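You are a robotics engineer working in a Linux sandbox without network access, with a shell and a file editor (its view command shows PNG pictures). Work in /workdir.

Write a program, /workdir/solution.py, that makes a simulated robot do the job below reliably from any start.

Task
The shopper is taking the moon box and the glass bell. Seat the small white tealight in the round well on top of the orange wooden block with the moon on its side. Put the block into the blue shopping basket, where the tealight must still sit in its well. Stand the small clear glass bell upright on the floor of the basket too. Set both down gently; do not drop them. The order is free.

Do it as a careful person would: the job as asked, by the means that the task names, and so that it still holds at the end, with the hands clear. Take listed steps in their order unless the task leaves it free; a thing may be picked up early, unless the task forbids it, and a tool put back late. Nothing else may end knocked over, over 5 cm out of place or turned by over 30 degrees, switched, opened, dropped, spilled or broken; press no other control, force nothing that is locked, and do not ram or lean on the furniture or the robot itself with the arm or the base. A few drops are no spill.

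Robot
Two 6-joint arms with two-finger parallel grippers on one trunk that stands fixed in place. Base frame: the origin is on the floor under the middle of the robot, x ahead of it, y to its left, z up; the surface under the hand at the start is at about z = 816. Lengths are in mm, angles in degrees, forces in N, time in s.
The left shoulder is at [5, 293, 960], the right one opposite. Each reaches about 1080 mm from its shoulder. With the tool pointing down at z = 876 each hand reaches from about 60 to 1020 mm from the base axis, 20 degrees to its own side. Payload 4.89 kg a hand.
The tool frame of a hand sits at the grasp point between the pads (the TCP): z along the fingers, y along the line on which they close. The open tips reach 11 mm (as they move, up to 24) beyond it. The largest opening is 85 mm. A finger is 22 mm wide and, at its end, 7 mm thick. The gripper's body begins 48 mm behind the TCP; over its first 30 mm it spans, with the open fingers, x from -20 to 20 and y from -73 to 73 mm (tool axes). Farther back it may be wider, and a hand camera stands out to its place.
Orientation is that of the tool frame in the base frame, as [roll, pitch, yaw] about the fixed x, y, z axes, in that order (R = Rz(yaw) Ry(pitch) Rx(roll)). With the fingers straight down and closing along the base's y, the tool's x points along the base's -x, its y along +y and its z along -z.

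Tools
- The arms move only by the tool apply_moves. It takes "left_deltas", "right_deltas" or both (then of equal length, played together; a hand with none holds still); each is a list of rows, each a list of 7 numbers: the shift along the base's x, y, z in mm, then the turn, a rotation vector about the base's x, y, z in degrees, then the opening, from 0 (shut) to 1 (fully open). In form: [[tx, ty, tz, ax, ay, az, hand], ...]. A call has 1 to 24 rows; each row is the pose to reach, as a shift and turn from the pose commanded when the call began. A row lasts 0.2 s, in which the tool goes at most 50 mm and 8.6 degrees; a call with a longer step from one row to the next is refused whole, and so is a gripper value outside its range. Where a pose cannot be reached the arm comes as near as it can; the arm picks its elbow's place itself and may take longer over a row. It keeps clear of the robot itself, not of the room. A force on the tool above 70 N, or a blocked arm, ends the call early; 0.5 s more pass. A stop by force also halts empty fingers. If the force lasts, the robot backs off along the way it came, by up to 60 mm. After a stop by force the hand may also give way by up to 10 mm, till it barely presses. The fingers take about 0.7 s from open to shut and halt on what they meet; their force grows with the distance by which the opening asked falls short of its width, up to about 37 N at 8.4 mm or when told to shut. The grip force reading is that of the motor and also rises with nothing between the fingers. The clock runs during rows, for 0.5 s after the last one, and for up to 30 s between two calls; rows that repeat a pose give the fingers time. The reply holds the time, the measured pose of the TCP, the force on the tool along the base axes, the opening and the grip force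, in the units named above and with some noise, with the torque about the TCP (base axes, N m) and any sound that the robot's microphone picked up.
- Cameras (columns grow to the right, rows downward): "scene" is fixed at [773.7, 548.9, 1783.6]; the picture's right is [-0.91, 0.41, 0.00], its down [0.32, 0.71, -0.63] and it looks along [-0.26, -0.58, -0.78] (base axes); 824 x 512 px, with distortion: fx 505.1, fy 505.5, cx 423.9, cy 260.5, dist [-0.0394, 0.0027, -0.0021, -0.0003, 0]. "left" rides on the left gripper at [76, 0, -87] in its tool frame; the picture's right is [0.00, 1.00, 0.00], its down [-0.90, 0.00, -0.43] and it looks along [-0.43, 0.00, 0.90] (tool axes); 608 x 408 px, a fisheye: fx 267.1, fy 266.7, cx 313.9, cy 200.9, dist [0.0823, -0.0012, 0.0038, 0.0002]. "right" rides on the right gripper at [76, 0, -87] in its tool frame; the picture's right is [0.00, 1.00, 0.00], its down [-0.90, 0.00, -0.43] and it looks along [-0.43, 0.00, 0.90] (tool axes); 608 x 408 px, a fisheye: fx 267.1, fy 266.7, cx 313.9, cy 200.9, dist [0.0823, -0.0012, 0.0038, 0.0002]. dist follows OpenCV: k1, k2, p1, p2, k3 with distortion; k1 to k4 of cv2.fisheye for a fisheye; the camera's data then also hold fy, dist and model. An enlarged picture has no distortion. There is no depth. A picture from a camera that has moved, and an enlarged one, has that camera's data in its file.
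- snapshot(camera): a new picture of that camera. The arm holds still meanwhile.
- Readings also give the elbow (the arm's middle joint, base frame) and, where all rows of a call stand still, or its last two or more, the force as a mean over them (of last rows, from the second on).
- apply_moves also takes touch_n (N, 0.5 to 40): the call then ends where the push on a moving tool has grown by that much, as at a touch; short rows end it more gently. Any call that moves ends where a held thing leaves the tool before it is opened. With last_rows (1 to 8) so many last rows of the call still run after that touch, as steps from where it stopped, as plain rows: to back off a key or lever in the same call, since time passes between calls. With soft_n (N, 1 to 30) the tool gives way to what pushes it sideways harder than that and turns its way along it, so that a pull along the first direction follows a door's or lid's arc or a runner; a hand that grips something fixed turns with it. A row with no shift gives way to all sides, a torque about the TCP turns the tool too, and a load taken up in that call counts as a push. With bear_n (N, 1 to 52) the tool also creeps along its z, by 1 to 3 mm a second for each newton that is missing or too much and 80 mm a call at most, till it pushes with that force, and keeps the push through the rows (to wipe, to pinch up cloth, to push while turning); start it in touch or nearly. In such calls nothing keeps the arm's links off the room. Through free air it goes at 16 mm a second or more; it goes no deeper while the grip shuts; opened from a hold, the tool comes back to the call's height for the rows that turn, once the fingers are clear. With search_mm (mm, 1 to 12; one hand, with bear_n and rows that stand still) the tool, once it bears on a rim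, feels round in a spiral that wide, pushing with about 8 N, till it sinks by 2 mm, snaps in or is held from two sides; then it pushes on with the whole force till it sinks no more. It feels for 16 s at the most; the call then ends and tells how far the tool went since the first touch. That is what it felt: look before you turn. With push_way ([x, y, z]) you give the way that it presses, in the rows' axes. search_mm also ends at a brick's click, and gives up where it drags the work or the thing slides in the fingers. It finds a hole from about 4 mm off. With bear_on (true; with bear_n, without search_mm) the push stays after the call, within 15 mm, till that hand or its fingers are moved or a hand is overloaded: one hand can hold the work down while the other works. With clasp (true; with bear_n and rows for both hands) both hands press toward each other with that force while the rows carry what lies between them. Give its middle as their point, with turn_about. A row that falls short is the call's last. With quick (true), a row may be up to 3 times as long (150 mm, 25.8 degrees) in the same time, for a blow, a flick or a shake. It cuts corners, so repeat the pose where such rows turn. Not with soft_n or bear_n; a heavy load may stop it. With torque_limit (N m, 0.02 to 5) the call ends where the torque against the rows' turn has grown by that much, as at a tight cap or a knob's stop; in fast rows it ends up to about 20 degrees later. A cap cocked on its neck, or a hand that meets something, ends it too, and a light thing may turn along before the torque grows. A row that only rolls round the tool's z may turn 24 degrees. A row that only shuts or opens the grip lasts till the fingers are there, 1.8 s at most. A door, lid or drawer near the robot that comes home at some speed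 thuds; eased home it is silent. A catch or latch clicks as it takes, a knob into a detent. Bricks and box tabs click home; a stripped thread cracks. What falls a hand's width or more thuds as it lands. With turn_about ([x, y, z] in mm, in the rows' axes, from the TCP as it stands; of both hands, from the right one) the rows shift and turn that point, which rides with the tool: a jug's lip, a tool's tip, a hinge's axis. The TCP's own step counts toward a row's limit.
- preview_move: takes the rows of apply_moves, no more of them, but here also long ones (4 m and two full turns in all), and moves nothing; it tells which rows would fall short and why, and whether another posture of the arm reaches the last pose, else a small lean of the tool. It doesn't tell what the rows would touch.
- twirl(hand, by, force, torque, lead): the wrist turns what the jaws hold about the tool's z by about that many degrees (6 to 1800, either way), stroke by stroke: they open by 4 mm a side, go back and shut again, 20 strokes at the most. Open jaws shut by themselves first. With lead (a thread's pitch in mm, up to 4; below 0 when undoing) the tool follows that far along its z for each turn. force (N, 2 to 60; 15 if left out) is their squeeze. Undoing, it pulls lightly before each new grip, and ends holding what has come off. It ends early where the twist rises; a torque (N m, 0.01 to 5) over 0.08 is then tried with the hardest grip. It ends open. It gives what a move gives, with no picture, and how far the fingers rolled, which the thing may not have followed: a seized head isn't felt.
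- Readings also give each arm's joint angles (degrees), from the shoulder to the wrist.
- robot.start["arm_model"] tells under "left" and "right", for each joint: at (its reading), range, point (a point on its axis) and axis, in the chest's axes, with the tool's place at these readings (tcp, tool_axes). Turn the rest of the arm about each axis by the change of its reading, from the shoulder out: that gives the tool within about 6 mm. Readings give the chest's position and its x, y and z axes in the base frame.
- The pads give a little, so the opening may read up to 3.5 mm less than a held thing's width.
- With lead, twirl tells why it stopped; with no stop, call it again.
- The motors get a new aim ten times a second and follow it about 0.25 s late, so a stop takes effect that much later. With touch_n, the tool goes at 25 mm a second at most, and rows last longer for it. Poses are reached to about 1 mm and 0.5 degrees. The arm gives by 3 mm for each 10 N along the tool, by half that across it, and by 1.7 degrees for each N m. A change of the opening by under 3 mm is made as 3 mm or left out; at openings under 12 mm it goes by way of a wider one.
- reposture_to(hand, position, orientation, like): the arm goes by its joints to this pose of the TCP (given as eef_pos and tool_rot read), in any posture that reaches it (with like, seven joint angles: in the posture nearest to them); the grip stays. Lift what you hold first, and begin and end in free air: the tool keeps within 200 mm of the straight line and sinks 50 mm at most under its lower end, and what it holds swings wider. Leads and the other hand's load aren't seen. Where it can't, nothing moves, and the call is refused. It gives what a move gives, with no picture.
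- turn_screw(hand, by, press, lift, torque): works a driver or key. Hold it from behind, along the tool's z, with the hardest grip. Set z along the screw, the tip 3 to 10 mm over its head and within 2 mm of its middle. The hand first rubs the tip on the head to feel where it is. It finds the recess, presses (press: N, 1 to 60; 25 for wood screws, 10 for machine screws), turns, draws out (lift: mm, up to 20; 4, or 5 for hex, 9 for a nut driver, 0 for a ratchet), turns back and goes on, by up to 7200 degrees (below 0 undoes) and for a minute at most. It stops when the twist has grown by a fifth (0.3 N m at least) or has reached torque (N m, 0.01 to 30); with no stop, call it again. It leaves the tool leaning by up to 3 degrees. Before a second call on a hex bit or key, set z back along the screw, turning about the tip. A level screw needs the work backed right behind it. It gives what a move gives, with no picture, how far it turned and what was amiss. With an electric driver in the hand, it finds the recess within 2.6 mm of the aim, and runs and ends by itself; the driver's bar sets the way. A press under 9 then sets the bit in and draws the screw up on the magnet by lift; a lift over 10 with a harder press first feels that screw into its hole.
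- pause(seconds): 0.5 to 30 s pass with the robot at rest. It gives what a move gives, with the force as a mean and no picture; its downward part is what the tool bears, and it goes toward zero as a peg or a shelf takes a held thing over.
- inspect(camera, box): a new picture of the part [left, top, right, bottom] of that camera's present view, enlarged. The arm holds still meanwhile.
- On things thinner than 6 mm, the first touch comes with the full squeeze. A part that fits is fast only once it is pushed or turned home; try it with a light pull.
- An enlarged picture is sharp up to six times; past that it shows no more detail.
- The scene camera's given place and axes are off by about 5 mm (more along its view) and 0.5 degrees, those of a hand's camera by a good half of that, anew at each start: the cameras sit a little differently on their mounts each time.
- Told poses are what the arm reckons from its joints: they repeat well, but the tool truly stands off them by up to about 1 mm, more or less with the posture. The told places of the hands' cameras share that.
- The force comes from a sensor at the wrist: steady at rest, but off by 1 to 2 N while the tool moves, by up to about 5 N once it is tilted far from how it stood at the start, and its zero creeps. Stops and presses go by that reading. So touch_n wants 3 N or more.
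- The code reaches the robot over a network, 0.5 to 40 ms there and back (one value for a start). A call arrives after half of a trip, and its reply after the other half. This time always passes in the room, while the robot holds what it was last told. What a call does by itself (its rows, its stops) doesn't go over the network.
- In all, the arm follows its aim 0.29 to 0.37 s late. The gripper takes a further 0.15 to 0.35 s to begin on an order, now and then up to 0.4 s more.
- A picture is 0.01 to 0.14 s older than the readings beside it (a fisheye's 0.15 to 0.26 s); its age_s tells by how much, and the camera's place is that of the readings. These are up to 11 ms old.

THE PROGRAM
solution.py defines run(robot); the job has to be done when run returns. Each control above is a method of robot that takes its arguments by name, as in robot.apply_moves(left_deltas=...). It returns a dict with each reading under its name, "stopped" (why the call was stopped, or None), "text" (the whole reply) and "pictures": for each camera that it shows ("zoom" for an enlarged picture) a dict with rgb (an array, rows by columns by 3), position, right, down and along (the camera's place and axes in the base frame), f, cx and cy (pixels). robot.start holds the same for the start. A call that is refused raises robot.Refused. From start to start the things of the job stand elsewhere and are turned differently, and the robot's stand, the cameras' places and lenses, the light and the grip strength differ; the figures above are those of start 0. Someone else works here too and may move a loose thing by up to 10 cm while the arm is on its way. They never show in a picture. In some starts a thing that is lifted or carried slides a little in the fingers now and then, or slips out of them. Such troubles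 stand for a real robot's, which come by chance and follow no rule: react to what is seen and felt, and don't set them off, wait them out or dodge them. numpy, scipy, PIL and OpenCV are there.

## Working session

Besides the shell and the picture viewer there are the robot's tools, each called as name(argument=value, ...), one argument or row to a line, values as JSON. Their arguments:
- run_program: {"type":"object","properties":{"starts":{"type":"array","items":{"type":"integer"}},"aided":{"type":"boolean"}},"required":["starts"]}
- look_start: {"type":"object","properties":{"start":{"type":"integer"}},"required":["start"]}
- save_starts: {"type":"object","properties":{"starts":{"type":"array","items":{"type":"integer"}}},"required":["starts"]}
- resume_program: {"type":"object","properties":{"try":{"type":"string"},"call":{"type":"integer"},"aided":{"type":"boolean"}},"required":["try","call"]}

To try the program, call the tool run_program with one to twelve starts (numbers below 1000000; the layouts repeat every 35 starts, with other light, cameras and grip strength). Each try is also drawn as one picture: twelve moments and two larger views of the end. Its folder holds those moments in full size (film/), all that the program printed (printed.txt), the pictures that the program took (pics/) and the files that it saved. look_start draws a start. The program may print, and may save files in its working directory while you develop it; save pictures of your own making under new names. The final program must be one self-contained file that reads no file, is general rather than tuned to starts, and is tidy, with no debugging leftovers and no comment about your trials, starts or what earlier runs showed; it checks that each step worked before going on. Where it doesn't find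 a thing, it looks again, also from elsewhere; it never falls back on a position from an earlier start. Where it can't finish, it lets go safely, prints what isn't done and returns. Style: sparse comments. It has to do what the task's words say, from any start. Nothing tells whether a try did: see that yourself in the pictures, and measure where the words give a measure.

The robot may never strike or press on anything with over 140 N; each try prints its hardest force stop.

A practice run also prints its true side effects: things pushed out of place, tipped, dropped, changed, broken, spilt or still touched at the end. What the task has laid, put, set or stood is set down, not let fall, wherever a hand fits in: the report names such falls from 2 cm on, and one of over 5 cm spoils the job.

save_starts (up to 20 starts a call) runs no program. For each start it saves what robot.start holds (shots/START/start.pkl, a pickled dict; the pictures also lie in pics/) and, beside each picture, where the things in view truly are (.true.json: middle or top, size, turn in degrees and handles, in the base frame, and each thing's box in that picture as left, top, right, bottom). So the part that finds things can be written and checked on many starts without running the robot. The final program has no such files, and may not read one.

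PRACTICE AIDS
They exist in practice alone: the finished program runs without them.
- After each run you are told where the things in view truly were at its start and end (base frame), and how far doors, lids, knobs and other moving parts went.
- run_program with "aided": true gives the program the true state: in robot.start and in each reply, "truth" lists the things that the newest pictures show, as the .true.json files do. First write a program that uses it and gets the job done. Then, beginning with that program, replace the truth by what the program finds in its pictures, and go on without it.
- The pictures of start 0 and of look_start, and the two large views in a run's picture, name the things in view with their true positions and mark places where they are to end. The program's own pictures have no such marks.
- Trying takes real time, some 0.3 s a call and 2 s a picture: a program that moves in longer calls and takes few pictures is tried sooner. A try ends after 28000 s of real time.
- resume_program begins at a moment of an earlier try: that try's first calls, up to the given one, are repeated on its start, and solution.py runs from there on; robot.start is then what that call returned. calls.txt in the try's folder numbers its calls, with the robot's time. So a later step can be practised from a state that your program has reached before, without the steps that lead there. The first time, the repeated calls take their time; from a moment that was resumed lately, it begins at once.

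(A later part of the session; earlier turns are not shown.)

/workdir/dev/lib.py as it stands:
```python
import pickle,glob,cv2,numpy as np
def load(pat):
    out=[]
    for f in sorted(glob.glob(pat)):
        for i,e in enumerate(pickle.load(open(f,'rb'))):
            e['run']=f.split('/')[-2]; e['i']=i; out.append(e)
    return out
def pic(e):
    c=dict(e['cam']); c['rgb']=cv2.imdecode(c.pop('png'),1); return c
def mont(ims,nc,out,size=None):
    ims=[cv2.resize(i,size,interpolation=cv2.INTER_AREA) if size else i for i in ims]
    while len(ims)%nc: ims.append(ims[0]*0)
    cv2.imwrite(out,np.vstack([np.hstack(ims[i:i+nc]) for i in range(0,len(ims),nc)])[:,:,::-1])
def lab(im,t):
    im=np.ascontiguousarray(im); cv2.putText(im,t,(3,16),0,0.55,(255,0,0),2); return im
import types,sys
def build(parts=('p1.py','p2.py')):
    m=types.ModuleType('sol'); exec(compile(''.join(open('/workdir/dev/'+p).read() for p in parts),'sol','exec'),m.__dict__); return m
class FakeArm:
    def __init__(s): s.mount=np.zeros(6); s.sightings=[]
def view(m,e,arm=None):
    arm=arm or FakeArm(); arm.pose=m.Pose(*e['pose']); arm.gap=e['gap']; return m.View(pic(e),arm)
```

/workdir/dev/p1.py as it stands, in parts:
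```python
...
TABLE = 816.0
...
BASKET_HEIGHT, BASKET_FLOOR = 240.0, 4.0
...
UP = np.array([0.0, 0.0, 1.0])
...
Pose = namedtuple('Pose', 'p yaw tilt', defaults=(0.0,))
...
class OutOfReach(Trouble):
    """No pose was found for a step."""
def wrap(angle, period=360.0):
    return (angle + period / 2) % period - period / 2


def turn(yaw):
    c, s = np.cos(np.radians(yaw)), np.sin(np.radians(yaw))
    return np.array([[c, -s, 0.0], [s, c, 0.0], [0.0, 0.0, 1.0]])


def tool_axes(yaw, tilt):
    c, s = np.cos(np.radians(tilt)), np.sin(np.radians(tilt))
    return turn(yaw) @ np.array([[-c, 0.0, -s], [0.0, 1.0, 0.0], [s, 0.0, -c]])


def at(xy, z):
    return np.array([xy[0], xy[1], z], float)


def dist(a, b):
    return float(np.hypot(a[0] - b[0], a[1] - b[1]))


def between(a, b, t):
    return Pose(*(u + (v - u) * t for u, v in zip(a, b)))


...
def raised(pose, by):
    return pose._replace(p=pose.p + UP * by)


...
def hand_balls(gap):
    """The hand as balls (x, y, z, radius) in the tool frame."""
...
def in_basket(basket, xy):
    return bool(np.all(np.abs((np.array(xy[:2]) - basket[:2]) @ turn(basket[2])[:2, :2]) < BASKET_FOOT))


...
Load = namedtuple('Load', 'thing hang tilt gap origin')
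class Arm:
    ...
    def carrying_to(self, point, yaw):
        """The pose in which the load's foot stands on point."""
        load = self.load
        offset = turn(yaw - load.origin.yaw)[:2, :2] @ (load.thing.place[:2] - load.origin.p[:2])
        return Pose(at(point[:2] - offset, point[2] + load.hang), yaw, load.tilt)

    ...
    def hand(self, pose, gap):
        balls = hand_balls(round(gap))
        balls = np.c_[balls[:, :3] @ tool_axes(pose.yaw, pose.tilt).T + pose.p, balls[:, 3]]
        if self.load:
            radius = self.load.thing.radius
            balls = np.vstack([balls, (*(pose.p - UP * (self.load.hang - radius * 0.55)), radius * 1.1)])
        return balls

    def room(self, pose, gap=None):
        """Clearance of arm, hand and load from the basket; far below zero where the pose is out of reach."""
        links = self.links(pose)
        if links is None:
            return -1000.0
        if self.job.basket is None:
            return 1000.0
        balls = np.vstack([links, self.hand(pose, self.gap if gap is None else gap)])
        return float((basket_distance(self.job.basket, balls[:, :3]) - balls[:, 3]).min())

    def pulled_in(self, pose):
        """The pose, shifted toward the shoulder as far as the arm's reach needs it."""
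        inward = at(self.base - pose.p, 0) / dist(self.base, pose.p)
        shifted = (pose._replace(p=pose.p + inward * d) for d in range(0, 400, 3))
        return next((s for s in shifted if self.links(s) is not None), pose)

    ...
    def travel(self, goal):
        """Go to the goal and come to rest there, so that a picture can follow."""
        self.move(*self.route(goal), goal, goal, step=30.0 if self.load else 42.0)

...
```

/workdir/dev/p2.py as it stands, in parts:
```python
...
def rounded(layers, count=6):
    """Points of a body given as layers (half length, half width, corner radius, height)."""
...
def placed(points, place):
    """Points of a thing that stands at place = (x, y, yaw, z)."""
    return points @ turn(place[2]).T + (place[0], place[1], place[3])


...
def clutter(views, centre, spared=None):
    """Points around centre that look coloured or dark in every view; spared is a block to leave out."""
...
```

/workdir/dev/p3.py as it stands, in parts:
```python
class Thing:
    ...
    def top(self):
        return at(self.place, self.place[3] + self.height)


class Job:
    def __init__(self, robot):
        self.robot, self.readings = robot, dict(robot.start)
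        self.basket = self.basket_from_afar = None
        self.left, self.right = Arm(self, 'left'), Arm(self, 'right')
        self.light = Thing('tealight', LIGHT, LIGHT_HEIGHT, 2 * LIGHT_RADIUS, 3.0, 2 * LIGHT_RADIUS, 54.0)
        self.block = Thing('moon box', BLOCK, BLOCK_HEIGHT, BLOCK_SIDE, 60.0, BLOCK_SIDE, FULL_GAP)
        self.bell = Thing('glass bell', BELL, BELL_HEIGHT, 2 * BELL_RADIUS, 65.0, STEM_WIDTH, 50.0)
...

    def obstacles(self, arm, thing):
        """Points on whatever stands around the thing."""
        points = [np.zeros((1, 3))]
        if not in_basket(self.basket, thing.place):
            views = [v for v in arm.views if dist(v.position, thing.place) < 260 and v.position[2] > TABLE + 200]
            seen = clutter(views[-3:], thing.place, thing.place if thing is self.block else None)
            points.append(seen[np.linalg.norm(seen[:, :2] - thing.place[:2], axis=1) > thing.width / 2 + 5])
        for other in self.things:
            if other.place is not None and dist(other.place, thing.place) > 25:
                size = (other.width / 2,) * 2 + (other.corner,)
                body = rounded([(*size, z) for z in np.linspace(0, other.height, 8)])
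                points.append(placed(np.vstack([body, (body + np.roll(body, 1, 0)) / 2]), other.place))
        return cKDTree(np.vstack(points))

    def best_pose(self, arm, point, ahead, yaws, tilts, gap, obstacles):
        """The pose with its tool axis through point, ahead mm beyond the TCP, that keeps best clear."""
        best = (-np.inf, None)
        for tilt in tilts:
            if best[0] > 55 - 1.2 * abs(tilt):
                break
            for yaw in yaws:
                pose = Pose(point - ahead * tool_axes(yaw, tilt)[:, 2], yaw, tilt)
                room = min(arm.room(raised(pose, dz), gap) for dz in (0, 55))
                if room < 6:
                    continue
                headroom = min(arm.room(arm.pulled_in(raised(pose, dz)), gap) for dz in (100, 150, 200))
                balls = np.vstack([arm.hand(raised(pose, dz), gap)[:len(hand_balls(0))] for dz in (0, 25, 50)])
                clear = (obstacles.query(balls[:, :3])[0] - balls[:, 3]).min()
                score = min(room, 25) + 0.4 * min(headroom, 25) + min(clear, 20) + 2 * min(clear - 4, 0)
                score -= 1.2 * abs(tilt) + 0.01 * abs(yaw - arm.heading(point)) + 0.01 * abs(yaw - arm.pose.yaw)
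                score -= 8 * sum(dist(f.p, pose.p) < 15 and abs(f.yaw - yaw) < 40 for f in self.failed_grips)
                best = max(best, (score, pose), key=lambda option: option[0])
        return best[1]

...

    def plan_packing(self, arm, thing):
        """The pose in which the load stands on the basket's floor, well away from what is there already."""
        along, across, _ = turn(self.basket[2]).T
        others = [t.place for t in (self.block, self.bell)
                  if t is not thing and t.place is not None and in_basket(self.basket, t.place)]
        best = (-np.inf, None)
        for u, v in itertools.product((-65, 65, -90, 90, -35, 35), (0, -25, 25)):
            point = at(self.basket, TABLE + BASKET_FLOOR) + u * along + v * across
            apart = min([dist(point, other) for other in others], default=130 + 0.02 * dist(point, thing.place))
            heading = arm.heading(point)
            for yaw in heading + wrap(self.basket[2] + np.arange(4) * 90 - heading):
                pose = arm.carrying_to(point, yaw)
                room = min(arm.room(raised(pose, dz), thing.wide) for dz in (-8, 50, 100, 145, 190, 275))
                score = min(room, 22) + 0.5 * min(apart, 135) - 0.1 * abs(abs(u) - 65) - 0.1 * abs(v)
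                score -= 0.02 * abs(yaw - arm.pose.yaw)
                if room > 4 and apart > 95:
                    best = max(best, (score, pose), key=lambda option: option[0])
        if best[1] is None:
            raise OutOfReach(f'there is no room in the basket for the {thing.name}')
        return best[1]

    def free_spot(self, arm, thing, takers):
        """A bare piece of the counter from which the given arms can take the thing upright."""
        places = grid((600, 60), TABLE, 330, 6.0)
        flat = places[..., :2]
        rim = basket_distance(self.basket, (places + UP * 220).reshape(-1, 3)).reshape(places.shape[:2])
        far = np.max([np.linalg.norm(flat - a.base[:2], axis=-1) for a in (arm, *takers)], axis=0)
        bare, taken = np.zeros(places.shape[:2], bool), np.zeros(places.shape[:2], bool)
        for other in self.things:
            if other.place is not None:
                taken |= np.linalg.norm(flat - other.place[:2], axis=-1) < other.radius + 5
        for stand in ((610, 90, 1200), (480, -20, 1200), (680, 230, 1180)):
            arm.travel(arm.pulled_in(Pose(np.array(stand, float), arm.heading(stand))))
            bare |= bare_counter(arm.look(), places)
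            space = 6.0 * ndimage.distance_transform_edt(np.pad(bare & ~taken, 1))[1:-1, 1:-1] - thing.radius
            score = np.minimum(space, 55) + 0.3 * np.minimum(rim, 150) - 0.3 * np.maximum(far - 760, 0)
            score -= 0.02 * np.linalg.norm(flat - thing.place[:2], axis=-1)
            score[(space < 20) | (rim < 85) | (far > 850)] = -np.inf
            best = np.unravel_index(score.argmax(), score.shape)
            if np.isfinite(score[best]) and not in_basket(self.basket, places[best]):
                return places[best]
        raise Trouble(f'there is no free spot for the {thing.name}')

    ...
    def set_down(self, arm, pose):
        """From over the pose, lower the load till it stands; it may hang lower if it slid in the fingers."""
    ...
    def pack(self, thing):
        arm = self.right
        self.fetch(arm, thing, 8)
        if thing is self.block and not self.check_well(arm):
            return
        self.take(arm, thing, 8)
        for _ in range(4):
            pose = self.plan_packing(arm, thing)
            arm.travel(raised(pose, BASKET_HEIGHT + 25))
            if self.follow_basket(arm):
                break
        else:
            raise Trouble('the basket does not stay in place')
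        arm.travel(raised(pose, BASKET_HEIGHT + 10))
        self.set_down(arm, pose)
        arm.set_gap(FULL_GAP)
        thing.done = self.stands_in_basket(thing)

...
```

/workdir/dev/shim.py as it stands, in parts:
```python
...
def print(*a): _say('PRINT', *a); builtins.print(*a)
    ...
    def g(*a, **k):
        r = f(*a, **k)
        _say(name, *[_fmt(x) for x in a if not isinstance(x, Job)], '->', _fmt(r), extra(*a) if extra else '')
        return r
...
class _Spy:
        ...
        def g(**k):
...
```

run_program(
  starts=[1052,2103,3504,7006,10508,14026,35027,70028,105029,350031,700032,875033],
  aided=true,
)

```text
start 1052: the program ran to its end; ended at 217 s after 116 calls; force stops 0; side effects: none; picture: runs/011_start1052/film.png
truly, at the start (base frame, mm): tealight middle [723.0, 170.0, 824.0], turned -90.0 degrees; moon box candle well top [665.0, 55.0, 864.0], turned -175.0 degrees; moon box middle [665.0, 55.0, 855.0], turned -170.0 degrees; shopping basket middle [643.0, -316.0, 931.0], turned -46.0 degrees; glass bell middle [440.0, -37.0, 852.0], turned -22.0 degrees; basket top [643.0, -316.0, 820.0], turned -46.0 degrees; shopping basket left handle middle [532.0, -198.0, 1050.0], turned to 90.0 degrees (shut 90.0, open -12.0)
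truly, at the end (base frame, mm): tealight middle [692.0, -366.0, 876.0], turned -96.0 degrees; moon box candle well top [691.0, -365.0, 868.0], turned -142.0 degrees; moon box middle [691.0, -365.0, 859.0], turned -137.0 degrees; shopping basket middle [643.0, -316.0, 931.0], turned -46.0 degrees; glass bell middle [586.0, -252.0, 856.0], turned -11.0 degrees; shopping basket left handle middle [532.0, -198.0, 1050.0], turned to 90.0 degrees (shut 90.0, open -12.0)
truly, parts that move: shopping basket left handle turns from 90 (shut) to -12 (open) degrees: 90 at the start, 90 to 90 on the way, 90 at the end; shopping basket right handle turns from 90 (shut) to -12 (open) degrees: 90 at the start, 90 to 90 on the way, 90 at the end; cash box catch turns from 0 (shut) to 90 (open) degrees: 0 at the start, 0 to 0 on the way, 0 at the end; cash box lid turns from 0 (shut) to 100 (open) degrees: -0 at the start, -0 to -0 on the way, -0 at the end; cloth drawer slides from 0 (shut) to 340 (open) mm: 0 at the start, 0 to 0 on the way, 0 at the end; ink pad lid turns from 0 (shut) to 180 (open) degrees: 180 at the start, 180 to 180 on the way, 180 at the end; spray bottle trigger turns from 0 (shut) to 20 (open) degrees: -0 at the start, -0 to -0 on the way, -0 at the end
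Trouble: the tealight is no longer where it was.
Done.

start 2103: the program ran to its end; ended at 245 s after 130 calls; force stops 0; side effects: none; picture: runs/011_start2103/film.png
truly, at the start (base frame, mm): tealight middle [946.0, 306.0, 824.0], turned 153.0 degrees; moon box candle well top [841.0, 180.0, 864.0], turned 38.0 degrees; moon box middle [841.0, 180.0, 855.0], turned 43.0 degrees; shopping basket middle [631.0, -283.0, 931.0], turned -43.0 degrees; glass bell middle [451.0, 13.0, 852.0], turned 107.0 degrees; basket top [631.0, -283.0, 820.0], turned -43.0 degrees; shopping basket left handle middle [514.0, -171.0, 1050.0], turned to 90.0 degrees (shut 90.0, open -12.0); shopping basket right handle middle [750.0, -393.0, 1050.0], turned to 90.0 degrees (shut 90.0, open -12.0)
truly, at the end (base frame, mm): tealight middle [677.0, -329.0, 876.0], turned 171.0 degrees; moon box candle well top [677.0, -328.0, 868.0], turned 42.0 degrees; moon box middle [677.0, -328.0, 859.0], turned 47.0 degrees; shopping basket middle [631.0, -283.0, 931.0], turned -43.0 degrees; glass bell middle [567.0, -222.0, 856.0], turned 118.0 degrees; basket top [631.0, -283.0, 820.0], turned -43.0 degrees; shopping basket left handle middle [514.0, -171.0, 1050.0], turned to 90.0 degrees (shut 90.0, open -12.0)
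truly, parts that move: shopping basket left handle turns from 90 (shut) to -12 (open) degrees: 90 at the start, 90 to 90 on the way, 90 at the end; shopping basket right handle turns from 90 (shut) to -12 (open) degrees: 90 at the start, 90 to 90 on the way, 90 at the end; cash box catch turns from 0 (shut) to 90 (open) degrees: 0 at the start, 0 to 0 on the way, 0 at the end; cash box lid turns from 0 (shut) to 100 (open) degrees: -0 at the start, -0 to -0 on the way, -0 at the end; cloth drawer slides from 0 (shut) to 340 (open) mm: 0 at the start, 0 to 0 on the way, 0 at the end; ink pad lid turns from 0 (shut) to 180 (open) degrees: 180 at the start, 180 to 180 on the way, 180 at the end; kitchen scale tare button slides from 0 (shut) to 2 (open) mm: -0 at the start, -0 to -0 on the way, -0 at the end; spray bottle trigger turns from 0 (shut) to 20 (open) degrees: -0 at the start, -0 to -0 on the way, -0 at the end
Done.

start 3504: the program ran to its end; ended at 200 s after 105 calls; force stops 0; side effects: none; picture: runs/011_start3504/film.png
truly, at the start (base frame, mm): tealight middle [771.0, 105.0, 824.0], turned -56.0 degrees; moon box candle well top [639.0, 175.0, 864.0], turned -86.0 degrees; moon box middle [639.0, 175.0, 855.0], turned -81.0 degrees; shopping basket middle [663.0, -319.0, 931.0], turned -57.0 degrees; glass bell middle [463.0, 87.0, 852.0], turned -145.0 degrees; basket top [663.0, -319.0, 820.0], turned -57.0 degrees; shopping basket left handle middle [576.0, -183.0, 1050.0], turned to 90.0 degrees (shut 90.0, open -12.0)
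truly, at the end (base frame, mm): tealight middle [703.0, -372.0, 876.0], turned -8.0 degrees; moon box candle well top [703.0, -373.0, 868.0], turned -61.0 degrees; moon box middle [703.0, -373.0, 859.0], turned -56.0 degrees; shopping basket middle [663.0, -319.0, 931.0], turned -57.0 degrees; glass bell middle [609.0, -279.0, 856.0], turned 176.0 degrees; basket top [663.0, -319.0, 820.0], turned -57.0 degrees; shopping basket left handle middle [576.0, -183.0, 1050.0], turned to 90.0 degrees (shut 90.0, open -12.0)
truly, parts that move: shopping basket left handle turns from 90 (shut) to -12 (open) degrees: 90 at the start, 90 to 90 on the way, 90 at the end; shopping basket right handle turns from 90 (shut) to -12 (open) degrees: 90 at the start, 90 to 90 on the way, 90 at the end; cash box catch turns from 0 (shut) to 90 (open) degrees: 0 at the start, 0 to 0 on the way, 0 at the end; cash box lid turns from 0 (shut) to 100 (open) degrees: -0 at the start, -0 to -0 on the way, -0 at the end; cloth drawer slides from 0 (shut) to 340 (open) mm: 0 at the start, 0 to 0 on the way, 0 at the end; spray bottle trigger turns from 0 (shut) to 20 (open) degrees: -0 at the start, -0 to -0 on the way, -0 at the end
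Done.

start 7006: the program ran to its end; ended at 204 s after 103 calls; force stops 0; side effects: none; picture: runs/011_start7006/film.png
truly, at the start (base frame, mm): tealight middle [734.0, 164.0, 824.0], turned -107.0 degrees; moon box candle well top [640.0, 89.0, 864.0], turned 139.0 degrees; moon box middle [640.0, 89.0, 855.0], turned 144.0 degrees; shopping basket middle [687.0, -334.0, 931.0], turned -45.0 degrees; glass bell middle [518.0, 42.0, 852.0], turned 31.0 degrees; basket top [687.0, -334.0, 820.0], turned -45.0 degrees; shopping basket left handle middle [574.0, -218.0, 1050.0], turned to 90.0 degrees (shut 90.0, open -12.0)
truly, at the end (base frame, mm): tealight middle [733.0, -380.0, 876.0], turned -127.0 degrees; moon box candle well top [732.0, -380.0, 868.0], turned 130.0 degrees; moon box middle [732.0, -380.0, 859.0], turned 135.0 degrees; shopping basket middle [687.0, -334.0, 931.0], turned -45.0 degrees; glass bell middle [641.0, -287.0, 856.0], turned 43.0 degrees; basket top [687.0, -334.0, 820.0], turned -45.0 degrees; shopping basket left handle middle [574.0, -218.0, 1050.0], turned to 90.0 degrees (shut 90.0, open -12.0)
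truly, parts that move: shopping basket left handle turns from 90 (shut) to -12 (open) degrees: 90 at the start, 90 to 90 on the way, 90 at the end; shopping basket right handle turns from 90 (shut) to -12 (open) degrees: 90 at the start, 90 to 90 on the way, 90 at the end; cash box catch turns from 0 (shut) to 90 (open) degrees: 0 at the start, 0 to 0 on the way, 0 at the end; cash box lid turns from 0 (shut) to 100 (open) degrees: -0 at the start, -0 to -0 on the way, -0 at the end; cloth drawer slides from 0 (shut) to 340 (open) mm: 0 at the start, 0 to 0 on the way, 0 at the end; ink pad lid turns from 0 (shut) to 180 (open) degrees: 180 at the start, 180 to 180 on the way, 180 at the end; spray bottle trigger turns from 0 (shut) to 20 (open) degrees: -0 at the start, -0 to -0 on the way, -0 at the end
Done.

start 10508: the program ran to its end; ended at 219 s after 116 calls; force stops 0; side effects: none; picture: runs/011_start10508/film.png
truly, at the start (base frame, mm): tealight middle [718.0, 200.0, 824.0], turned 121.0 degrees; moon box candle well top [646.0, 9.0, 864.0], turned -140.0 degrees; moon box middle [646.0, 9.0, 855.0], turned -135.0 degrees; shopping basket middle [741.0, -362.0, 931.0], turned 140.0 degrees; glass bell middle [492.0, -194.0, 852.0], turned -23.0 degrees; basket top [741.0, -362.0, 820.0], turned 140.0 degrees; shopping basket right handle middle [617.0, -258.0, 1050.0], turned to 90.0 degrees (shut 90.0, open -12.0)
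truly, at the end (base frame, mm): tealight middle [695.0, -322.0, 876.0], turned 102.0 degrees; moon box candle well top [695.0, -322.0, 868.0], turned -135.0 degrees; moon box middle [695.0, -322.0, 859.0], turned -130.0 degrees; shopping basket middle [741.0, -362.0, 931.0], turned 140.0 degrees; glass bell middle [778.0, -426.0, 856.0], turned -74.0 degrees; shopping basket right handle middle [617.0, -258.0, 1050.0], turned to 90.0 degrees (shut 90.0, open -12.0)
truly, parts that move: shopping basket right handle turns from 90 (shut) to -12 (open) degrees: 90 at the start, 90 to 90 on the way, 90 at the end; shopping basket left handle turns from 90 (shut) to -12 (open) degrees: 90 at the start, 90 to 90 on the way, 90 at the end; cash box catch turns from 0 (shut) to 90 (open) degrees: 0 at the start, 0 to 0 on the way, 0 at the end; cash box lid turns from 0 (shut) to 100 (open) degrees: -0 at the start, -0 to -0 on the way, -0 at the end; spray bottle trigger turns from 0 (shut) to 20 (open) degrees: -0 at the start, -0 to -0 on the way, -0 at the end; cloth drawer slides from 0 (shut) to 340 (open) mm: 0 at the start, 0 to 0 on the way, 0 at the end; ink pad lid turns from 0 (shut) to 180 (open) degrees: 180 at the start, 180 to 180 on the way, 180 at the end
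Trouble: the tealight is no longer where it was.
Done.

start 14026: the program ran to its end; ended at 243 s after 129 calls; force stops 0; side effects: none; picture: runs/011_start14026/film.png
truly, at the start (base frame, mm): tealight middle [839.0, 417.0, 824.0], turned -32.0 degrees; moon box candle well top [807.0, 229.0, 864.0], turned 173.0 degrees; moon box middle [807.0, 229.0, 855.0], turned 178.0 degrees; shopping basket middle [769.0, -310.0, 931.0], turned 150.0 degrees; glass bell middle [610.0, 105.0, 852.0], turned -178.0 degrees; basket top [769.0, -310.0, 820.0], turned 150.0 degrees; shopping basket right handle middle [628.0, -231.0, 1050.0], turned to 90.0 degrees (shut 90.0, open -12.0)
truly, at the end (base frame, mm): tealight middle [713.0, -278.0, 876.0], turned -72.0 degrees; moon box candle well top [714.0, -278.0, 868.0], turned 145.0 degrees; moon box middle [714.0, -278.0, 859.0], turned 150.0 degrees; shopping basket middle [769.0, -310.0, 931.0], turned 150.0 degrees; glass bell middle [815.0, -365.0, 856.0], turned 120.0 degrees; basket top [769.0, -310.0, 820.0], turned 150.0 degrees; shopping basket right handle middle [628.0, -231.0, 1050.0], turned to 90.0 degrees (shut 90.0, open -12.0)
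truly, parts that move: shopping basket right handle turns from 90 (shut) to -12 (open) degrees: 90 at the start, 90 to 90 on the way, 90 at the end; shopping basket left handle turns from 90 (shut) to -12 (open) degrees: 90 at the start, 90 to 90 on the way, 90 at the end; cash box catch turns from 0 (shut) to 90 (open) degrees: 0 at the start, 0 to 0 on the way, 0 at the end; cash box lid turns from 0 (shut) to 100 (open) degrees: -0 at the start, -0 to -0 on the way, -0 at the end; cloth drawer slides from 0 (shut) to 340 (open) mm: 0 at the start, 0 to 0 on the way, 0 at the end; ink pad lid turns from 0 (shut) to 180 (open) degrees: 180 at the start, 180 to 180 on the way, 180 at the end; spray bottle trigger turns from 0 (shut) to 20 (open) degrees: -0 at the start, -0 to -0 on the way, -0 at the end
Done.

start 35027: the program ran to its end; ended at 206 s after 107 calls; force stops 0; side effects: none; picture: runs/011_start35027/film.png
truly, at the start (base frame, mm): tealight middle [830.0, 224.0, 824.0], turned -38.0 degrees; moon box candle well top [734.0, 31.0, 864.0], turned 91.0 degrees; moon box middle [734.0, 31.0, 855.0], turned 96.0 degrees; shopping basket middle [680.0, -284.0, 931.0], turned 140.0 degrees; glass bell middle [422.0, -35.0, 852.0], turned -80.0 degrees; basket top [680.0, -284.0, 820.0], turned 140.0 degrees; shopping basket right handle middle [556.0, -180.0, 1050.0], turned to 90.0 degrees (shut 90.0, open -12.0)
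truly, at the end (base frame, mm): tealight middle [729.0, -328.0, 876.0], turned -98.0 degrees; moon box candle well top [732.0, -328.0, 868.0], turned 135.0 degrees; moon box middle [732.0, -328.0, 859.0], turned 140.0 degrees; shopping basket middle [680.0, -284.0, 931.0], turned 140.0 degrees; glass bell middle [633.0, -241.0, 856.0], turned -63.0 degrees; basket top [680.0, -284.0, 820.0], turned 140.0 degrees; shopping basket right handle middle [556.0, -180.0, 1050.0], turned to 90.0 degrees (shut 90.0, open -12.0)
truly, parts that move: shopping basket right handle turns from 90 (shut) to -12 (open) degrees: 90 at the start, 90 to 90 on the way, 90 at the end; shopping basket left handle turns from 90 (shut) to -12 (open) degrees: 90 at the start, 90 to 90 on the way, 90 at the end; cash box catch turns from 0 (shut) to 90 (open) degrees: 0 at the start, 0 to 0 on the way, 0 at the end; cash box lid turns from 0 (shut) to 100 (open) degrees: -0 at the start, -0 to -0 on the way, -0 at the end; cloth drawer slides from 0 (shut) to 340 (open) mm: 0 at the start, 0 to 0 on the way, 0 at the end; ink pad lid turns from 0 (shut) to 180 (open) degrees: 180 at the start, 180 to 180 on the way, 180 at the end; spray bottle trigger turns from 0 (shut) to 20 (open) degrees: -0 at the start, -0 to -0 on the way, -0 at the end
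Done.

start 70028: the program ran to its end; ended at 194 s after 104 calls; force stops 0; side effects: none; picture: runs/011_start70028/film.png
truly, at the start (base frame, mm): tealight middle [747.0, 270.0, 824.0], turned 72.0 degrees; moon box candle well top [610.0, 98.0, 864.0], turned 80.0 degrees; moon box middle [610.0, 98.0, 855.0], turned 85.0 degrees; shopping basket middle [641.0, -338.0, 931.0], turned -32.0 degrees; glass bell middle [726.0, 8.0, 852.0], turned 87.0 degrees; basket top [641.0, -338.0, 820.0], turned -32.0 degrees; shopping basket left handle middle [504.0, -251.0, 1050.0], turned to 90.0 degrees (shut 90.0, open -12.0)
truly, at the end (base frame, mm): tealight middle [586.0, -308.0, 876.0], turned 0.0 degrees; moon box candle well top [586.0, -308.0, 868.0], turned 53.0 degrees; moon box middle [586.0, -308.0, 859.0], turned 58.0 degrees; shopping basket middle [641.0, -338.0, 931.0], turned -32.0 degrees; glass bell middle [683.0, -399.0, 856.0], turned 90.0 degrees; basket top [641.0, -338.0, 820.0], turned -32.0 degrees; shopping basket left handle middle [504.0, -251.0, 1050.0], turned to 90.0 degrees (shut 90.0, open -12.0)
truly, parts that move: shopping basket left handle turns from 90 (shut) to -12 (open) degrees: 90 at the start, 90 to 90 on the way, 90 at the end; shopping basket right handle turns from 90 (shut) to -12 (open) degrees: 90 at the start, 90 to 90 on the way, 90 at the end; cash box catch turns from 0 (shut) to 90 (open) degrees: 0 at the start, 0 to 0 on the way, 0 at the end; cash box lid turns from 0 (shut) to 100 (open) degrees: -0 at the start, -0 to -0 on the way, -0 at the end; cloth drawer slides from 0 (shut) to 340 (open) mm: 0 at the start, 0 to 0 on the way, 0 at the end; ink pad lid turns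 from 0 (shut) to 180 (open) degrees: 180 at the start, 180 to 180 on the way, 180 at the end; spray bottle trigger turns from 0 (shut) to 20 (open) degrees: -0 at the start, -0 to -0 on the way, -0 at the end
Done.

start 105029: the program ran to its end; ended at 226 s after 117 calls; force stops 0; side effects: none; picture: runs/011_start105029/film.png
truly, at the start (base frame, mm): tealight middle [882.0, 442.0, 824.0], turned -8.0 degrees; moon box candle well top [641.0, 209.0, 864.0], turned 178.0 degrees; moon box middle [641.0, 209.0, 855.0], turned -177.0 degrees; shopping basket middle [754.0, -229.0, 931.0], turned 132.0 degrees; glass bell middle [551.0, 80.0, 852.0], turned -138.0 degrees; basket top [754.0, -229.0, 820.0], turned 132.0 degrees; shopping basket right handle middle [644.0, -110.0, 1050.0], turned to 90.0 degrees (shut 90.0, open -12.0)
truly, at the end (base frame, mm): tealight middle [799.0, -280.0, 876.0], turned 12.0 degrees; moon box candle well top [799.0, -281.0, 868.0], turned -143.0 degrees; moon box middle [799.0, -281.0, 859.0], turned -138.0 degrees; shopping basket middle [754.0, -229.0, 931.0], turned 132.0 degrees; glass bell middle [712.0, -184.0, 856.0], turned -130.0 degrees; basket top [754.0, -229.0, 820.0], turned 132.0 degrees
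truly, parts that move: shopping basket right handle turns from 90 (shut) to -12 (open) degrees: 90 at the start, 90 to 90 on the way, 90 at the end; shopping basket left handle turns from 90 (shut) to -12 (open) degrees: 90 at the start, 90 to 90 on the way, 90 at the end; cash box catch turns from 0 (shut) to 90 (open) degrees: 0 at the start, 0 to 0 on the way, 0 at the end; cash box lid turns from 0 (shut) to 100 (open) degrees: -0 at the start, -0 to -0 on the way, -0 at the end; cloth drawer slides from 0 (shut) to 340 (open) mm: 0 at the start, 0 to 0 on the way, 0 at the end; ink pad lid turns from 0 (shut) to 180 (open) degrees: 180 at the start, 180 to 180 on the way, 180 at the end; kitchen scale tare button slides from 0 (shut) to 2 (open) mm: -0 at the start, -0 to -0 on the way, -0 at the end; spray bottle trigger turns from 0 (shut) to 20 (open) degrees: -0 at the start, -0 to -0 on the way, -0 at the end
Trouble: the tealight is no longer where it was.
Done.

start 350031: the program ran to its end; ended at 204 s after 107 calls; force stops 0; side effects: none; picture: runs/011_start350031/film.png
truly, at the start (base frame, mm): tealight middle [738.0, 383.0, 824.0], turned 46.0 degrees; moon box candle well top [665.0, 170.0, 864.0], turned 110.0 degrees; moon box middle [665.0, 170.0, 855.0], turned 115.0 degrees; shopping basket middle [710.0, -235.0, 931.0], turned -38.0 degrees; glass bell middle [489.0, 28.0, 852.0], turned 51.0 degrees; basket top [710.0, -235.0, 820.0], turned -38.0 degrees; shopping basket left handle middle [583.0, -134.0, 1050.0], turned to 90.0 degrees (shut 90.0, open -12.0)
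truly, at the end (base frame, mm): tealight middle [761.0, -274.0, 876.0], turned 64.0 degrees; moon box candle well top [761.0, -273.0, 868.0], turned 137.0 degrees; moon box middle [761.0, -273.0, 859.0], turned 142.0 degrees; shopping basket middle [710.0, -235.0, 931.0], turned -38.0 degrees; glass bell middle [640.0, -178.0, 856.0], turned 71.0 degrees; basket top [710.0, -235.0, 820.0], turned -38.0 degrees
truly, parts that move: shopping basket left handle turns from 90 (shut) to -12 (open) degrees: 90 at the start, 90 to 90 on the way, 90 at the end; shopping basket right handle turns from 90 (shut) to -12 (open) degrees: 90 at the start, 90 to 90 on the way, 90 at the end; cash box catch turns from 0 (shut) to 90 (open) degrees: 0 at the start, 0 to 0 on the way, 0 at the end; cash box lid turns from 0 (shut) to 100 (open) degrees: -0 at the start, -0 to -0 on the way, -0 at the end; cloth drawer slides from 0 (shut) to 340 (open) mm: 0 at the start, 0 to 0 on the way, 0 at the end; ink pad lid turns from 0 (shut) to 180 (open) degrees: 180 at the start, 180 to 180 on the way, 180 at the end; spray bottle trigger turns from 0 (shut) to 20 (open) degrees: -0 at the start, -0 to -0 on the way, -0 at the end
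Done.

start 700032: the program ran to its end; ended at 805 s after 492 calls; force stops 0; side effects: none; picture: runs/011_start700032/film.png
truly, at the start (base frame, mm): tealight middle [509.0, 183.0, 824.0], turned -40.0 degrees; moon box candle well top [559.0, -52.0, 864.0], turned 142.0 degrees; moon box middle [559.0, -52.0, 855.0], turned 147.0 degrees; shopping basket middle [837.0, -184.0, 931.0], turned 90.0 degrees; glass bell middle [431.0, -131.0, 852.0], turned -146.0 degrees; shopping basket left handle middle [836.0, -346.0, 1050.0], turned to 90.0 degrees (shut 90.0, open -12.0)
truly, at the end (base frame, mm): tealight middle [808.0, -252.0, 876.0], turned -112.0 degrees; moon box candle well top [809.0, -252.0, 868.0], turned 85.0 degrees; moon box middle [809.0, -252.0, 859.0], turned 90.0 degrees; shopping basket middle [837.0, -184.0, 931.0], turned 90.0 degrees; glass bell middle [428.0, -139.0, 852.0], turned -138.0 degrees; crow figurine middle [420.0, 370.0, 861.0], turned -90.0 degrees
truly, parts that move: shopping basket left handle turns from 90 (shut) to -12 (open) degrees: 90 at the start, 90 to 90 on the way, 90 at the end; shopping basket right handle turns from 90 (shut) to -12 (open) degrees: 90 at the start, 90 to 90 on the way, 90 at the end; spray bottle trigger turns from 0 (shut) to 20 (open) degrees: -0 at the start, -0 to -0 on the way, -0 at the end; cash box lid turns from 0 (shut) to 100 (open) degrees: -0 at the start, -0 to -0 on the way, -0 at the end; cash box catch turns from 0 (shut) to 90 (open) degrees: 0 at the start, 0 to 0 on the way, 0 at the end
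Trouble: there is no room in the basket for the glass bell.
Trouble: there is no room in the basket for the glass bell.
Trouble: there is no room in the basket for the glass bell.
Trouble: there is no room in the basket for the glass bell.
Trouble: there is no room in the basket for the glass bell.
Trouble: there is no room in the basket for the glass bell.
Trouble: there is no room in the basket for the glass bell.
Trouble: there is no room in the basket for the glass bell.
Trouble: there is no room in the basket for the glass bell.
Trouble: there is no room in the basket for the glass bell.
Trouble: there is no room in the basket for the glass bell.
Trouble: there is no room in the basket for the glass bell.
Trouble: there is no room in the basket for the glass bell.
Trouble: there is no room in the basket for the glass bell.
Trouble: there is no room in the basket for the glass bell.
Trouble: there is no room in the basket for the glass bell.
Trouble: there is no room in the basket for the glass bell.
Trouble: there is no room in the basket for the glass bell.
Trouble: there is no room in the basket for the glass bell.
Trouble: there is no room in the basket for the glass bell.
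Trouble: there is no room in the basket for the glass bell.
Not done: the bell is not in the basket.

start 875033: the program ran to its end; ended at 203 s after 108 calls; force stops 0; side effects: none; picture: runs/011_start875033/film.png
truly, at the start (base frame, mm): tealight middle [876.0, 138.0, 824.0], turned 48.0 degrees; moon box candle well top [666.0, 192.0, 864.0], turned -62.0 degrees; moon box middle [666.0, 192.0, 855.0], turned -57.0 degrees; shopping basket middle [725.0, -375.0, 931.0], turned 125.0 degrees; glass bell middle [380.0, -164.0, 852.0], turned 36.0 degrees; basket top [725.0, -375.0, 820.0], turned 125.0 degrees; shopping basket right handle middle [631.0, -243.0, 1050.0], turned to 90.0 degrees (shut 90.0, open -12.0)
truly, at the end (base frame, mm): tealight middle [768.0, -431.0, 876.0], turned 65.0 degrees; moon box candle well top [768.0, -431.0, 868.0], turned -60.0 degrees; moon box middle [768.0, -431.0, 859.0], turned -55.0 degrees; shopping basket middle [725.0, -375.0, 931.0], turned 125.0 degrees; glass bell middle [673.0, -340.0, 856.0], turned -14.0 degrees; basket top [725.0, -375.0, 820.0], turned 125.0 degrees; shopping basket right handle middle [631.0, -243.0, 1050.0], turned to 90.0 degrees (shut 90.0, open -12.0)
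truly, parts that move: shopping basket right handle turns from 90 (shut) to -12 (open) degrees: 90 at the start, 90 to 90 on the way, 90 at the end; shopping basket left handle turns from 90 (shut) to -12 (open) degrees: 90 at the start, 90 to 90 on the way, 90 at the end; cash box catch turns from 0 (shut) to 90 (open) degrees: 0 at the start, 0 to 0 on the way, 0 at the end; cash box lid turns from 0 (shut) to 100 (open) degrees: -0 at the start, -0 to -0 on the way, -0 at the end; cloth drawer slides from 0 (shut) to 340 (open) mm: 0 at the start, 0 to 0 on the way, 0 at the end; ink pad lid turns from 0 (shut) to 180 (open) degrees: 180 at the start, 180 to 180 on the way, 180 at the end; kitchen scale tare button slides from 0 (shut) to 2 (open) mm: -0 at the start, -0 to -0 on the way, -0 at the end; spray bottle trigger turns from 0 (shut) to 20 (open) degrees: -0 at the start, -0 to -0 on the way, -0 at the end
Done.
```

```bash
cd /workdir/dev; python3 - <<'EOF'
s=open('p3.py').read()
a=s.index("    def obstacles(self, arm, thing):"); b=s.index("    def best_pose(")
s=s[:a]+'''    def others(self, thing):
        return [t for t in self.things if t.place is not None and dist(t.place, thing.place) > 25]

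    def obstacles(self, arm, thing):
        """Points on whatever stands around the thing."""
        points = [np.zeros((1, 3))] + [other.surface for other in self.others(thing)]
        if not in_basket(self.basket, thing.place):
            views = [v for v in arm.views if dist(v.position, thing.place) < 260 and v.position[2] > TABLE + 200]
            seen = clutter(views[-3:], thing.place, thing.place if thing is self.block else None)
            points.append(seen[np.linalg.norm(seen[:, :2] - thing.place[:2], axis=1) > thing.width / 2 + 5])
        return cKDTree(np.vstack(points))

'''+s[b:]
s=s.replace('''                balls = np.vstack([arm.hand(raised(pose, dz), gap)[:len(hand_balls(0))] for dz in (0, 25, 50)])
                clear = (obstacles.query(balls[:, :3])[0] - balls[:, 3]).min()
''','''                clear = arm.hand_room(pose, gap, obstacles)
''')
a=s.index("    def plan_packing("); b=s.index("    def free_spot(")
s=s[:a]+'''    def plan_packing(self, arm, thing):
        """Poses over the basket and on its floor for the load, well away from what is there already."""
        along, across, _ = turn(self.basket[2]).T
        others = [other for other in self.others(thing) if in_basket(self.basket, other.place)]
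        obstacles = cKDTree(np.vstack([np.zeros((1, 3))] + [other.surface for other in others]))
        best = (-np.inf, None)
        spots = itertools.product(range(-105, 106, 15), range(-45, 46, 15))
        for cost, u, v in sorted((0.1 * abs(abs(u) - 75) + 0.1 * abs(v), u, v) for u, v in spots):
            point = at(self.basket, TABLE + BASKET_FLOOR) + u * along + v * across
            apart = min([40.0] + [dist(point, other.place) - other.radius - thing.radius for other in others])
            if apart < 6 or best[0] > 22 + 0.4 * apart - cost:
                continue
            heading = arm.heading(point)
            for yaw in heading + wrap(self.basket[2] + np.arange(0, 360, 90 if thing is self.block else 30) - heading):
                pose = arm.carrying_to(point, yaw)
                over = arm.pulled_in(raised(pose, BASKET_HEIGHT + 20))
                room = min(arm.room(between(pose, over, t), thing.wide) for t in np.linspace(-0.03, 1, 8))
                clear = min(apart, arm.hand_room(pose, thing.wide, obstacles))
                score = min(room, 22) + 0.4 * clear - cost - 0.2 * dist(over.p, pose.p) - 0.01 * abs(yaw - arm.pose.yaw)
                if room > 4 and clear > 6 and dist(over.p, pose.p) < 45:
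                    best = max(best, (score, (over, pose)), key=lambda option: option[0])
        if best[1] is None:
            raise OutOfReach(f'there is no room in the basket for the {thing.name}')
        return best[1]

'''+s[b:]
s=s.replace('''            pose = self.plan_packing(arm, thing)
            arm.travel(raised(pose, BASKET_HEIGHT + 25))
''','''            over, pose = self.plan_packing(arm, thing)
            arm.travel(over)
''')
s=s.replace('''        arm.travel(raised(pose, BASKET_HEIGHT + 10))
        self.set_down(arm, pose)
''','''        arm.travel(over)
        self.set_down(arm, pose)
''')
s=s.replace('''        return at(self.place, self.place[3] + self.height)

''','''        return at(self.place, self.place[3] + self.height)

    @property
    def surface(self):
        size = (self.width / 2, self.width / 2, self.corner)
        layers = rounded([(*size, z) for z in np.linspace(0, self.height, 8)])
        between_corners = [layers + t * (np.roll(layers, 1, 0) - layers) for t in (0, 0.25, 0.5, 0.75)]
        return placed(np.vstack(between_corners), self.place)

''',1)
open('p3.py','w').write(s)
s=open('p1.py').read()
s=s.replace('''        balls = hand_balls(round(gap))
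        balls = np.c_[balls[:, :3] @ tool_axes(pose.yaw, pose.tilt).T + pose.p, balls[:, 3]]
        if self.load:
            radius = self.load.thing.radius
            balls = np.vstack([balls, (*(pose.p - UP * (self.load.hang - radius * 0.55)), radius * 1.1)])
        return balls
''','''        balls = hand_balls(round(gap))
        return np.c_[balls[:, :3] @ tool_axes(pose.yaw, pose.tilt).T + pose.p, balls[:, 3]]

    def hand_room(self, pose, gap, obstacles):
        """Clearance of the hand from a tree of points, on its way down to the pose."""
        balls = np.vstack([self.hand(raised(pose, dz), gap) for dz in (0, 25, 50)])
        return float((obstacles.query(balls[:, :3])[0] - balls[:, 3]).min())
''')
s=s.replace('''        balls = np.vstack([links, self.hand(pose, self.gap if gap is None else gap)])
''','''        balls = np.vstack([links, self.hand(pose, self.gap if gap is None else gap)])
        if self.load:
            radius = self.load.thing.radius
            balls = np.vstack([balls, (*(pose.p - UP * (self.load.hang - radius * 0.55)), radius * 1.1)])
''')
open('p1.py','w').write(s)
EOF
cat > t_pack.py <<'EOF'
from lib import *
import json,time
m=build(('p1.py','p2.py','p3.py'))
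class R: pass
rng=np.random.default_rng(0)
for n in range(35):
    r=R(); r.start=pickle.load(open(f'/workdir/shots/{n}/start.pkl','rb'))
    T={}
    for f in glob.glob(f'/workdir/shots/{n}/pics/*.true.json'):
        d=json.load(open(f)); d=d if isinstance(d,list) else d.get('things',d)
        for t in d: T[t['name']]=t
    b=T['shopping basket']; out=[]
    for trial in range(3):
        j=m.Job(r); j.basket=np.array([*b['centre'][:2],b['yaw']],float)+(rng.normal(0,6,3)*(1,1,.15) if trial else 0); arm=j.right; t0=time.time()
        try:
            for th in (j.block,j.bell):
                th.place=np.array([500.,0,0,816]); g=m.Pose(np.array([500.,0,816+th.grip_height]),rng.uniform(-90,90),0.)
                arm.load=m.Load(th,th.grip_height,0.,th.grip_width,g); th.place[2]=g.yaw
                over,p=j.plan_packing(arm,th); th.place=np.array([*p.p[:2],p.yaw,820.])
                room=min(arm.room(m.between(p,over,t),th.wide) for t in np.linspace(0,1,30))
                uv=(p.p[:2]-j.basket[:2])@m.turn(j.basket[2])[:2,:2]
                if trial==0: out.append('(%d,%d) room %d slant %d'%(*np.round(uv),room,m.dist(over.p,p.p)))
                else: out.append('%d'%room)
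            out.append('ap %d |'%m.dist(j.block.place,j.bell.place))
        except m.Trouble as e: out.append('FAIL |')
    print(n,b['centre'][:2],' '.join(out),'%.1fs'%(time.time()-t0))
EOF
python3 t_pack.py
```

```text
0 [655.0, -321.0] (-75,15) room 21 slant 0 (75,0) room 23 slant 0 ap 150 | 21 23 ap 150 | 21 23 ap 150 | 4.1s
1 [643.0, -282.0] (75,-15) room 21 slant 0 (-75,0) room 23 slant 0 ap 150 | 21 23 ap 150 | 21 20 ap 150 | 4.0s
2 [643.0, -316.0] (75,-15) room 21 slant 0 (-75,-15) room 20 slant 0 ap 149 | 21 20 ap 150 | 21 20 ap 149 | 3.5s
3 [631.0, -283.0] (75,-15) room 21 slant 0 (-75,-15) room 20 slant 0 ap 149 | 21 20 ap 149 | 21 20 ap 150 | 2.9s
4 [663.0, -320.0] (75,-15) room 21 slant 0 (-75,-15) room 20 slant 0 ap 149 | 21 20 ap 150 | 21 20 ap 150 | 2.8s
5 [736.0, -269.0] (-75,15) room 21 slant 0 (75,15) room 20 slant 0 ap 150 | 21 20 ap 149 | 21 20 ap 149 | 2.3s
6 [687.0, -334.0] (75,-15) room 21 slant 0 (-75,-15) room 20 slant 0 ap 149 | 21 20 ap 149 | 21 20 ap 149 | 2.3s
7 [753.0, -337.0] (75,-15) room 21 slant 0 (-75,-15) room 20 slant 0 ap 149 | 21 20 ap 150 | 21 20 ap 150 | 2.8s
8 [741.0, -362.0] (-75,15) room 21 slant 0 (75,15) room 20 slant 0 ap 149 | 21 20 ap 150 | 21 20 ap 150 | 2.5s
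9 [723.0, -228.0] (75,-15) room 21 slant 0 (-75,-15) room 20 slant 0 ap 149 | 21 20 ap 150 | 21 20 ap 149 | 2.0s
10 [706.0, -344.0] (-75,15) room 21 slant 0 (75,0) room 23 slant 0 ap 150 | 21 23 ap 150 | 21 23 ap 150 | 3.6s
11 [737.0, -305.0] (-75,15) room 20 slant 0 (75,15) room 20 slant 0 ap 149 | 20 20 ap 150 | 20 20 ap 150 | 2.9s
12 [758.0, -263.0] (75,-15) room 21 slant 0 (-75,-15) room 20 slant 0 ap 149 | 21 20 ap 150 | 21 20 ap 150 | 3.7s
13 [728.0, -361.0] (-75,0) room 32 slant 0 (75,0) room 25 slant 0 ap 150 | 33 20 ap 150 | 31 25 ap 149 | 1.2s
14 [760.0, -397.0] (75,0) room 31 slant 0 (-75,0) room 25 slant 0 ap 149 | 31 25 ap 149 | 31 20 ap 150 | 0.8s
15 [738.0, -303.0] (-75,15) room 21 slant 0 (75,15) room 20 slant 0 ap 150 | 21 20 ap 149 | 21 20 ap 149 | 3.6s
16 [699.0, -327.0] (-75,15) room 20 slant 0 (75,-30) room 26 slant 0 ap 156 | 21 23 ap 150 | 20 26 ap 156 | 3.1s
17 [613.0, -300.0] (75,-15) room 21 slant 0 (-75,-15) room 20 slant 0 ap 149 | 21 20 ap 149 | 21 20 ap 149 | 2.7s
18 [752.0, -300.0] (-75,15) room 21 slant 0 (75,15) room 20 slant 0 ap 149 | 21 20 ap 149 | 21 20 ap 149 | 4.2s
19 [723.0, -298.0] (75,-15) room 21 slant 0 (-75,-15) room 20 slant 0 ap 149 | 21 20 ap 150 | 21 20 ap 149 | 3.6s
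20 [711.0, -403.0] (-75,15) room 21 slant 0 (75,15) room 20 slant 0 ap 150 | 21 20 ap 150 | 21 20 ap 149 | 3.0s
21 [723.0, -298.0] (75,-15) room 21 slant 0 (-75,-15) room 20 slant 0 ap 149 | 21 20 ap 149 | 21 20 ap 149 | 4.0s
22 [743.0, -270.0] (75,-15) room 21 slant 0 (-75,0) room 23 slant 0 ap 150 | 21 23 ap 150 | 20 23 ap 150 | 4.7s
23 [687.0, -351.0] (75,-15) room 21 slant 0 (-75,-15) room 20 slant 0 ap 150 | 21 20 ap 149 | 21 20 ap 149 | 4.1s
24 [723.0, -369.0] (75,-15) room 21 slant 0 (-75,-15) room 20 slant 0 ap 149 | 21 20 ap 150 | 21 20 ap 150 | 4.1s
25 [677.0, -302.0] (75,-15) room 21 slant 0 (-75,-15) room 20 slant 0 ap 150 | 21 23 ap 150 | 21 20 ap 150 | 3.3s
26 [769.0, -310.0] (-75,15) room 21 slant 0 (75,15) room 20 slant 0 ap 150 | 21 20 ap 150 | 21 20 ap 150 | 4.1s
27 [680.0, -284.0] (-75,15) room 21 slant 0 (75,15) room 20 slant 0 ap 150 | 21 20 ap 150 | 21 20 ap 150 | 3.9s
28 [641.0, -338.0] (75,-15) room 21 slant 0 (-75,-15) room 20 slant 0 ap 150 | 21 20 ap 149 | 21 20 ap 150 | 3.8s
29 [754.0, -229.0] (-75,15) room 21 slant 0 (75,15) room 20 slant 0 ap 149 | 21 20 ap 149 | 21 20 ap 149 | 5.0s
30 [683.0, -315.0] (75,-15) room 21 slant 0 (-75,-15) room 20 slant 0 ap 149 | 21 20 ap 150 | 21 20 ap 150 | 4.0s
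31 [710.0, -235.0] (75,-15) room 21 slant 0 (-75,-15) room 20 slant 0 ap 150 | 21 20 ap 150 | 21 20 ap 150 | 3.7s
32 [837.0, -184.0] (-75,0) room 18 slant 0 (75,15) room 28 slant 33 ap 150 | 18 28 ap 150 | 18 28 ap 150 | 7.3s
33 [725.0, -375.0] (-75,15) room 21 slant 0 (75,15) room 20 slant 0 ap 150 | 21 20 ap 150 | 21 20 ap 150 | 3.4s
34 [758.0, -263.0] (75,-15) room 21 slant 0 (-75,-15) room 20 slant 0 ap 149 | 21 20 ap 149 | 21 20 ap 150 | 4.0s
```

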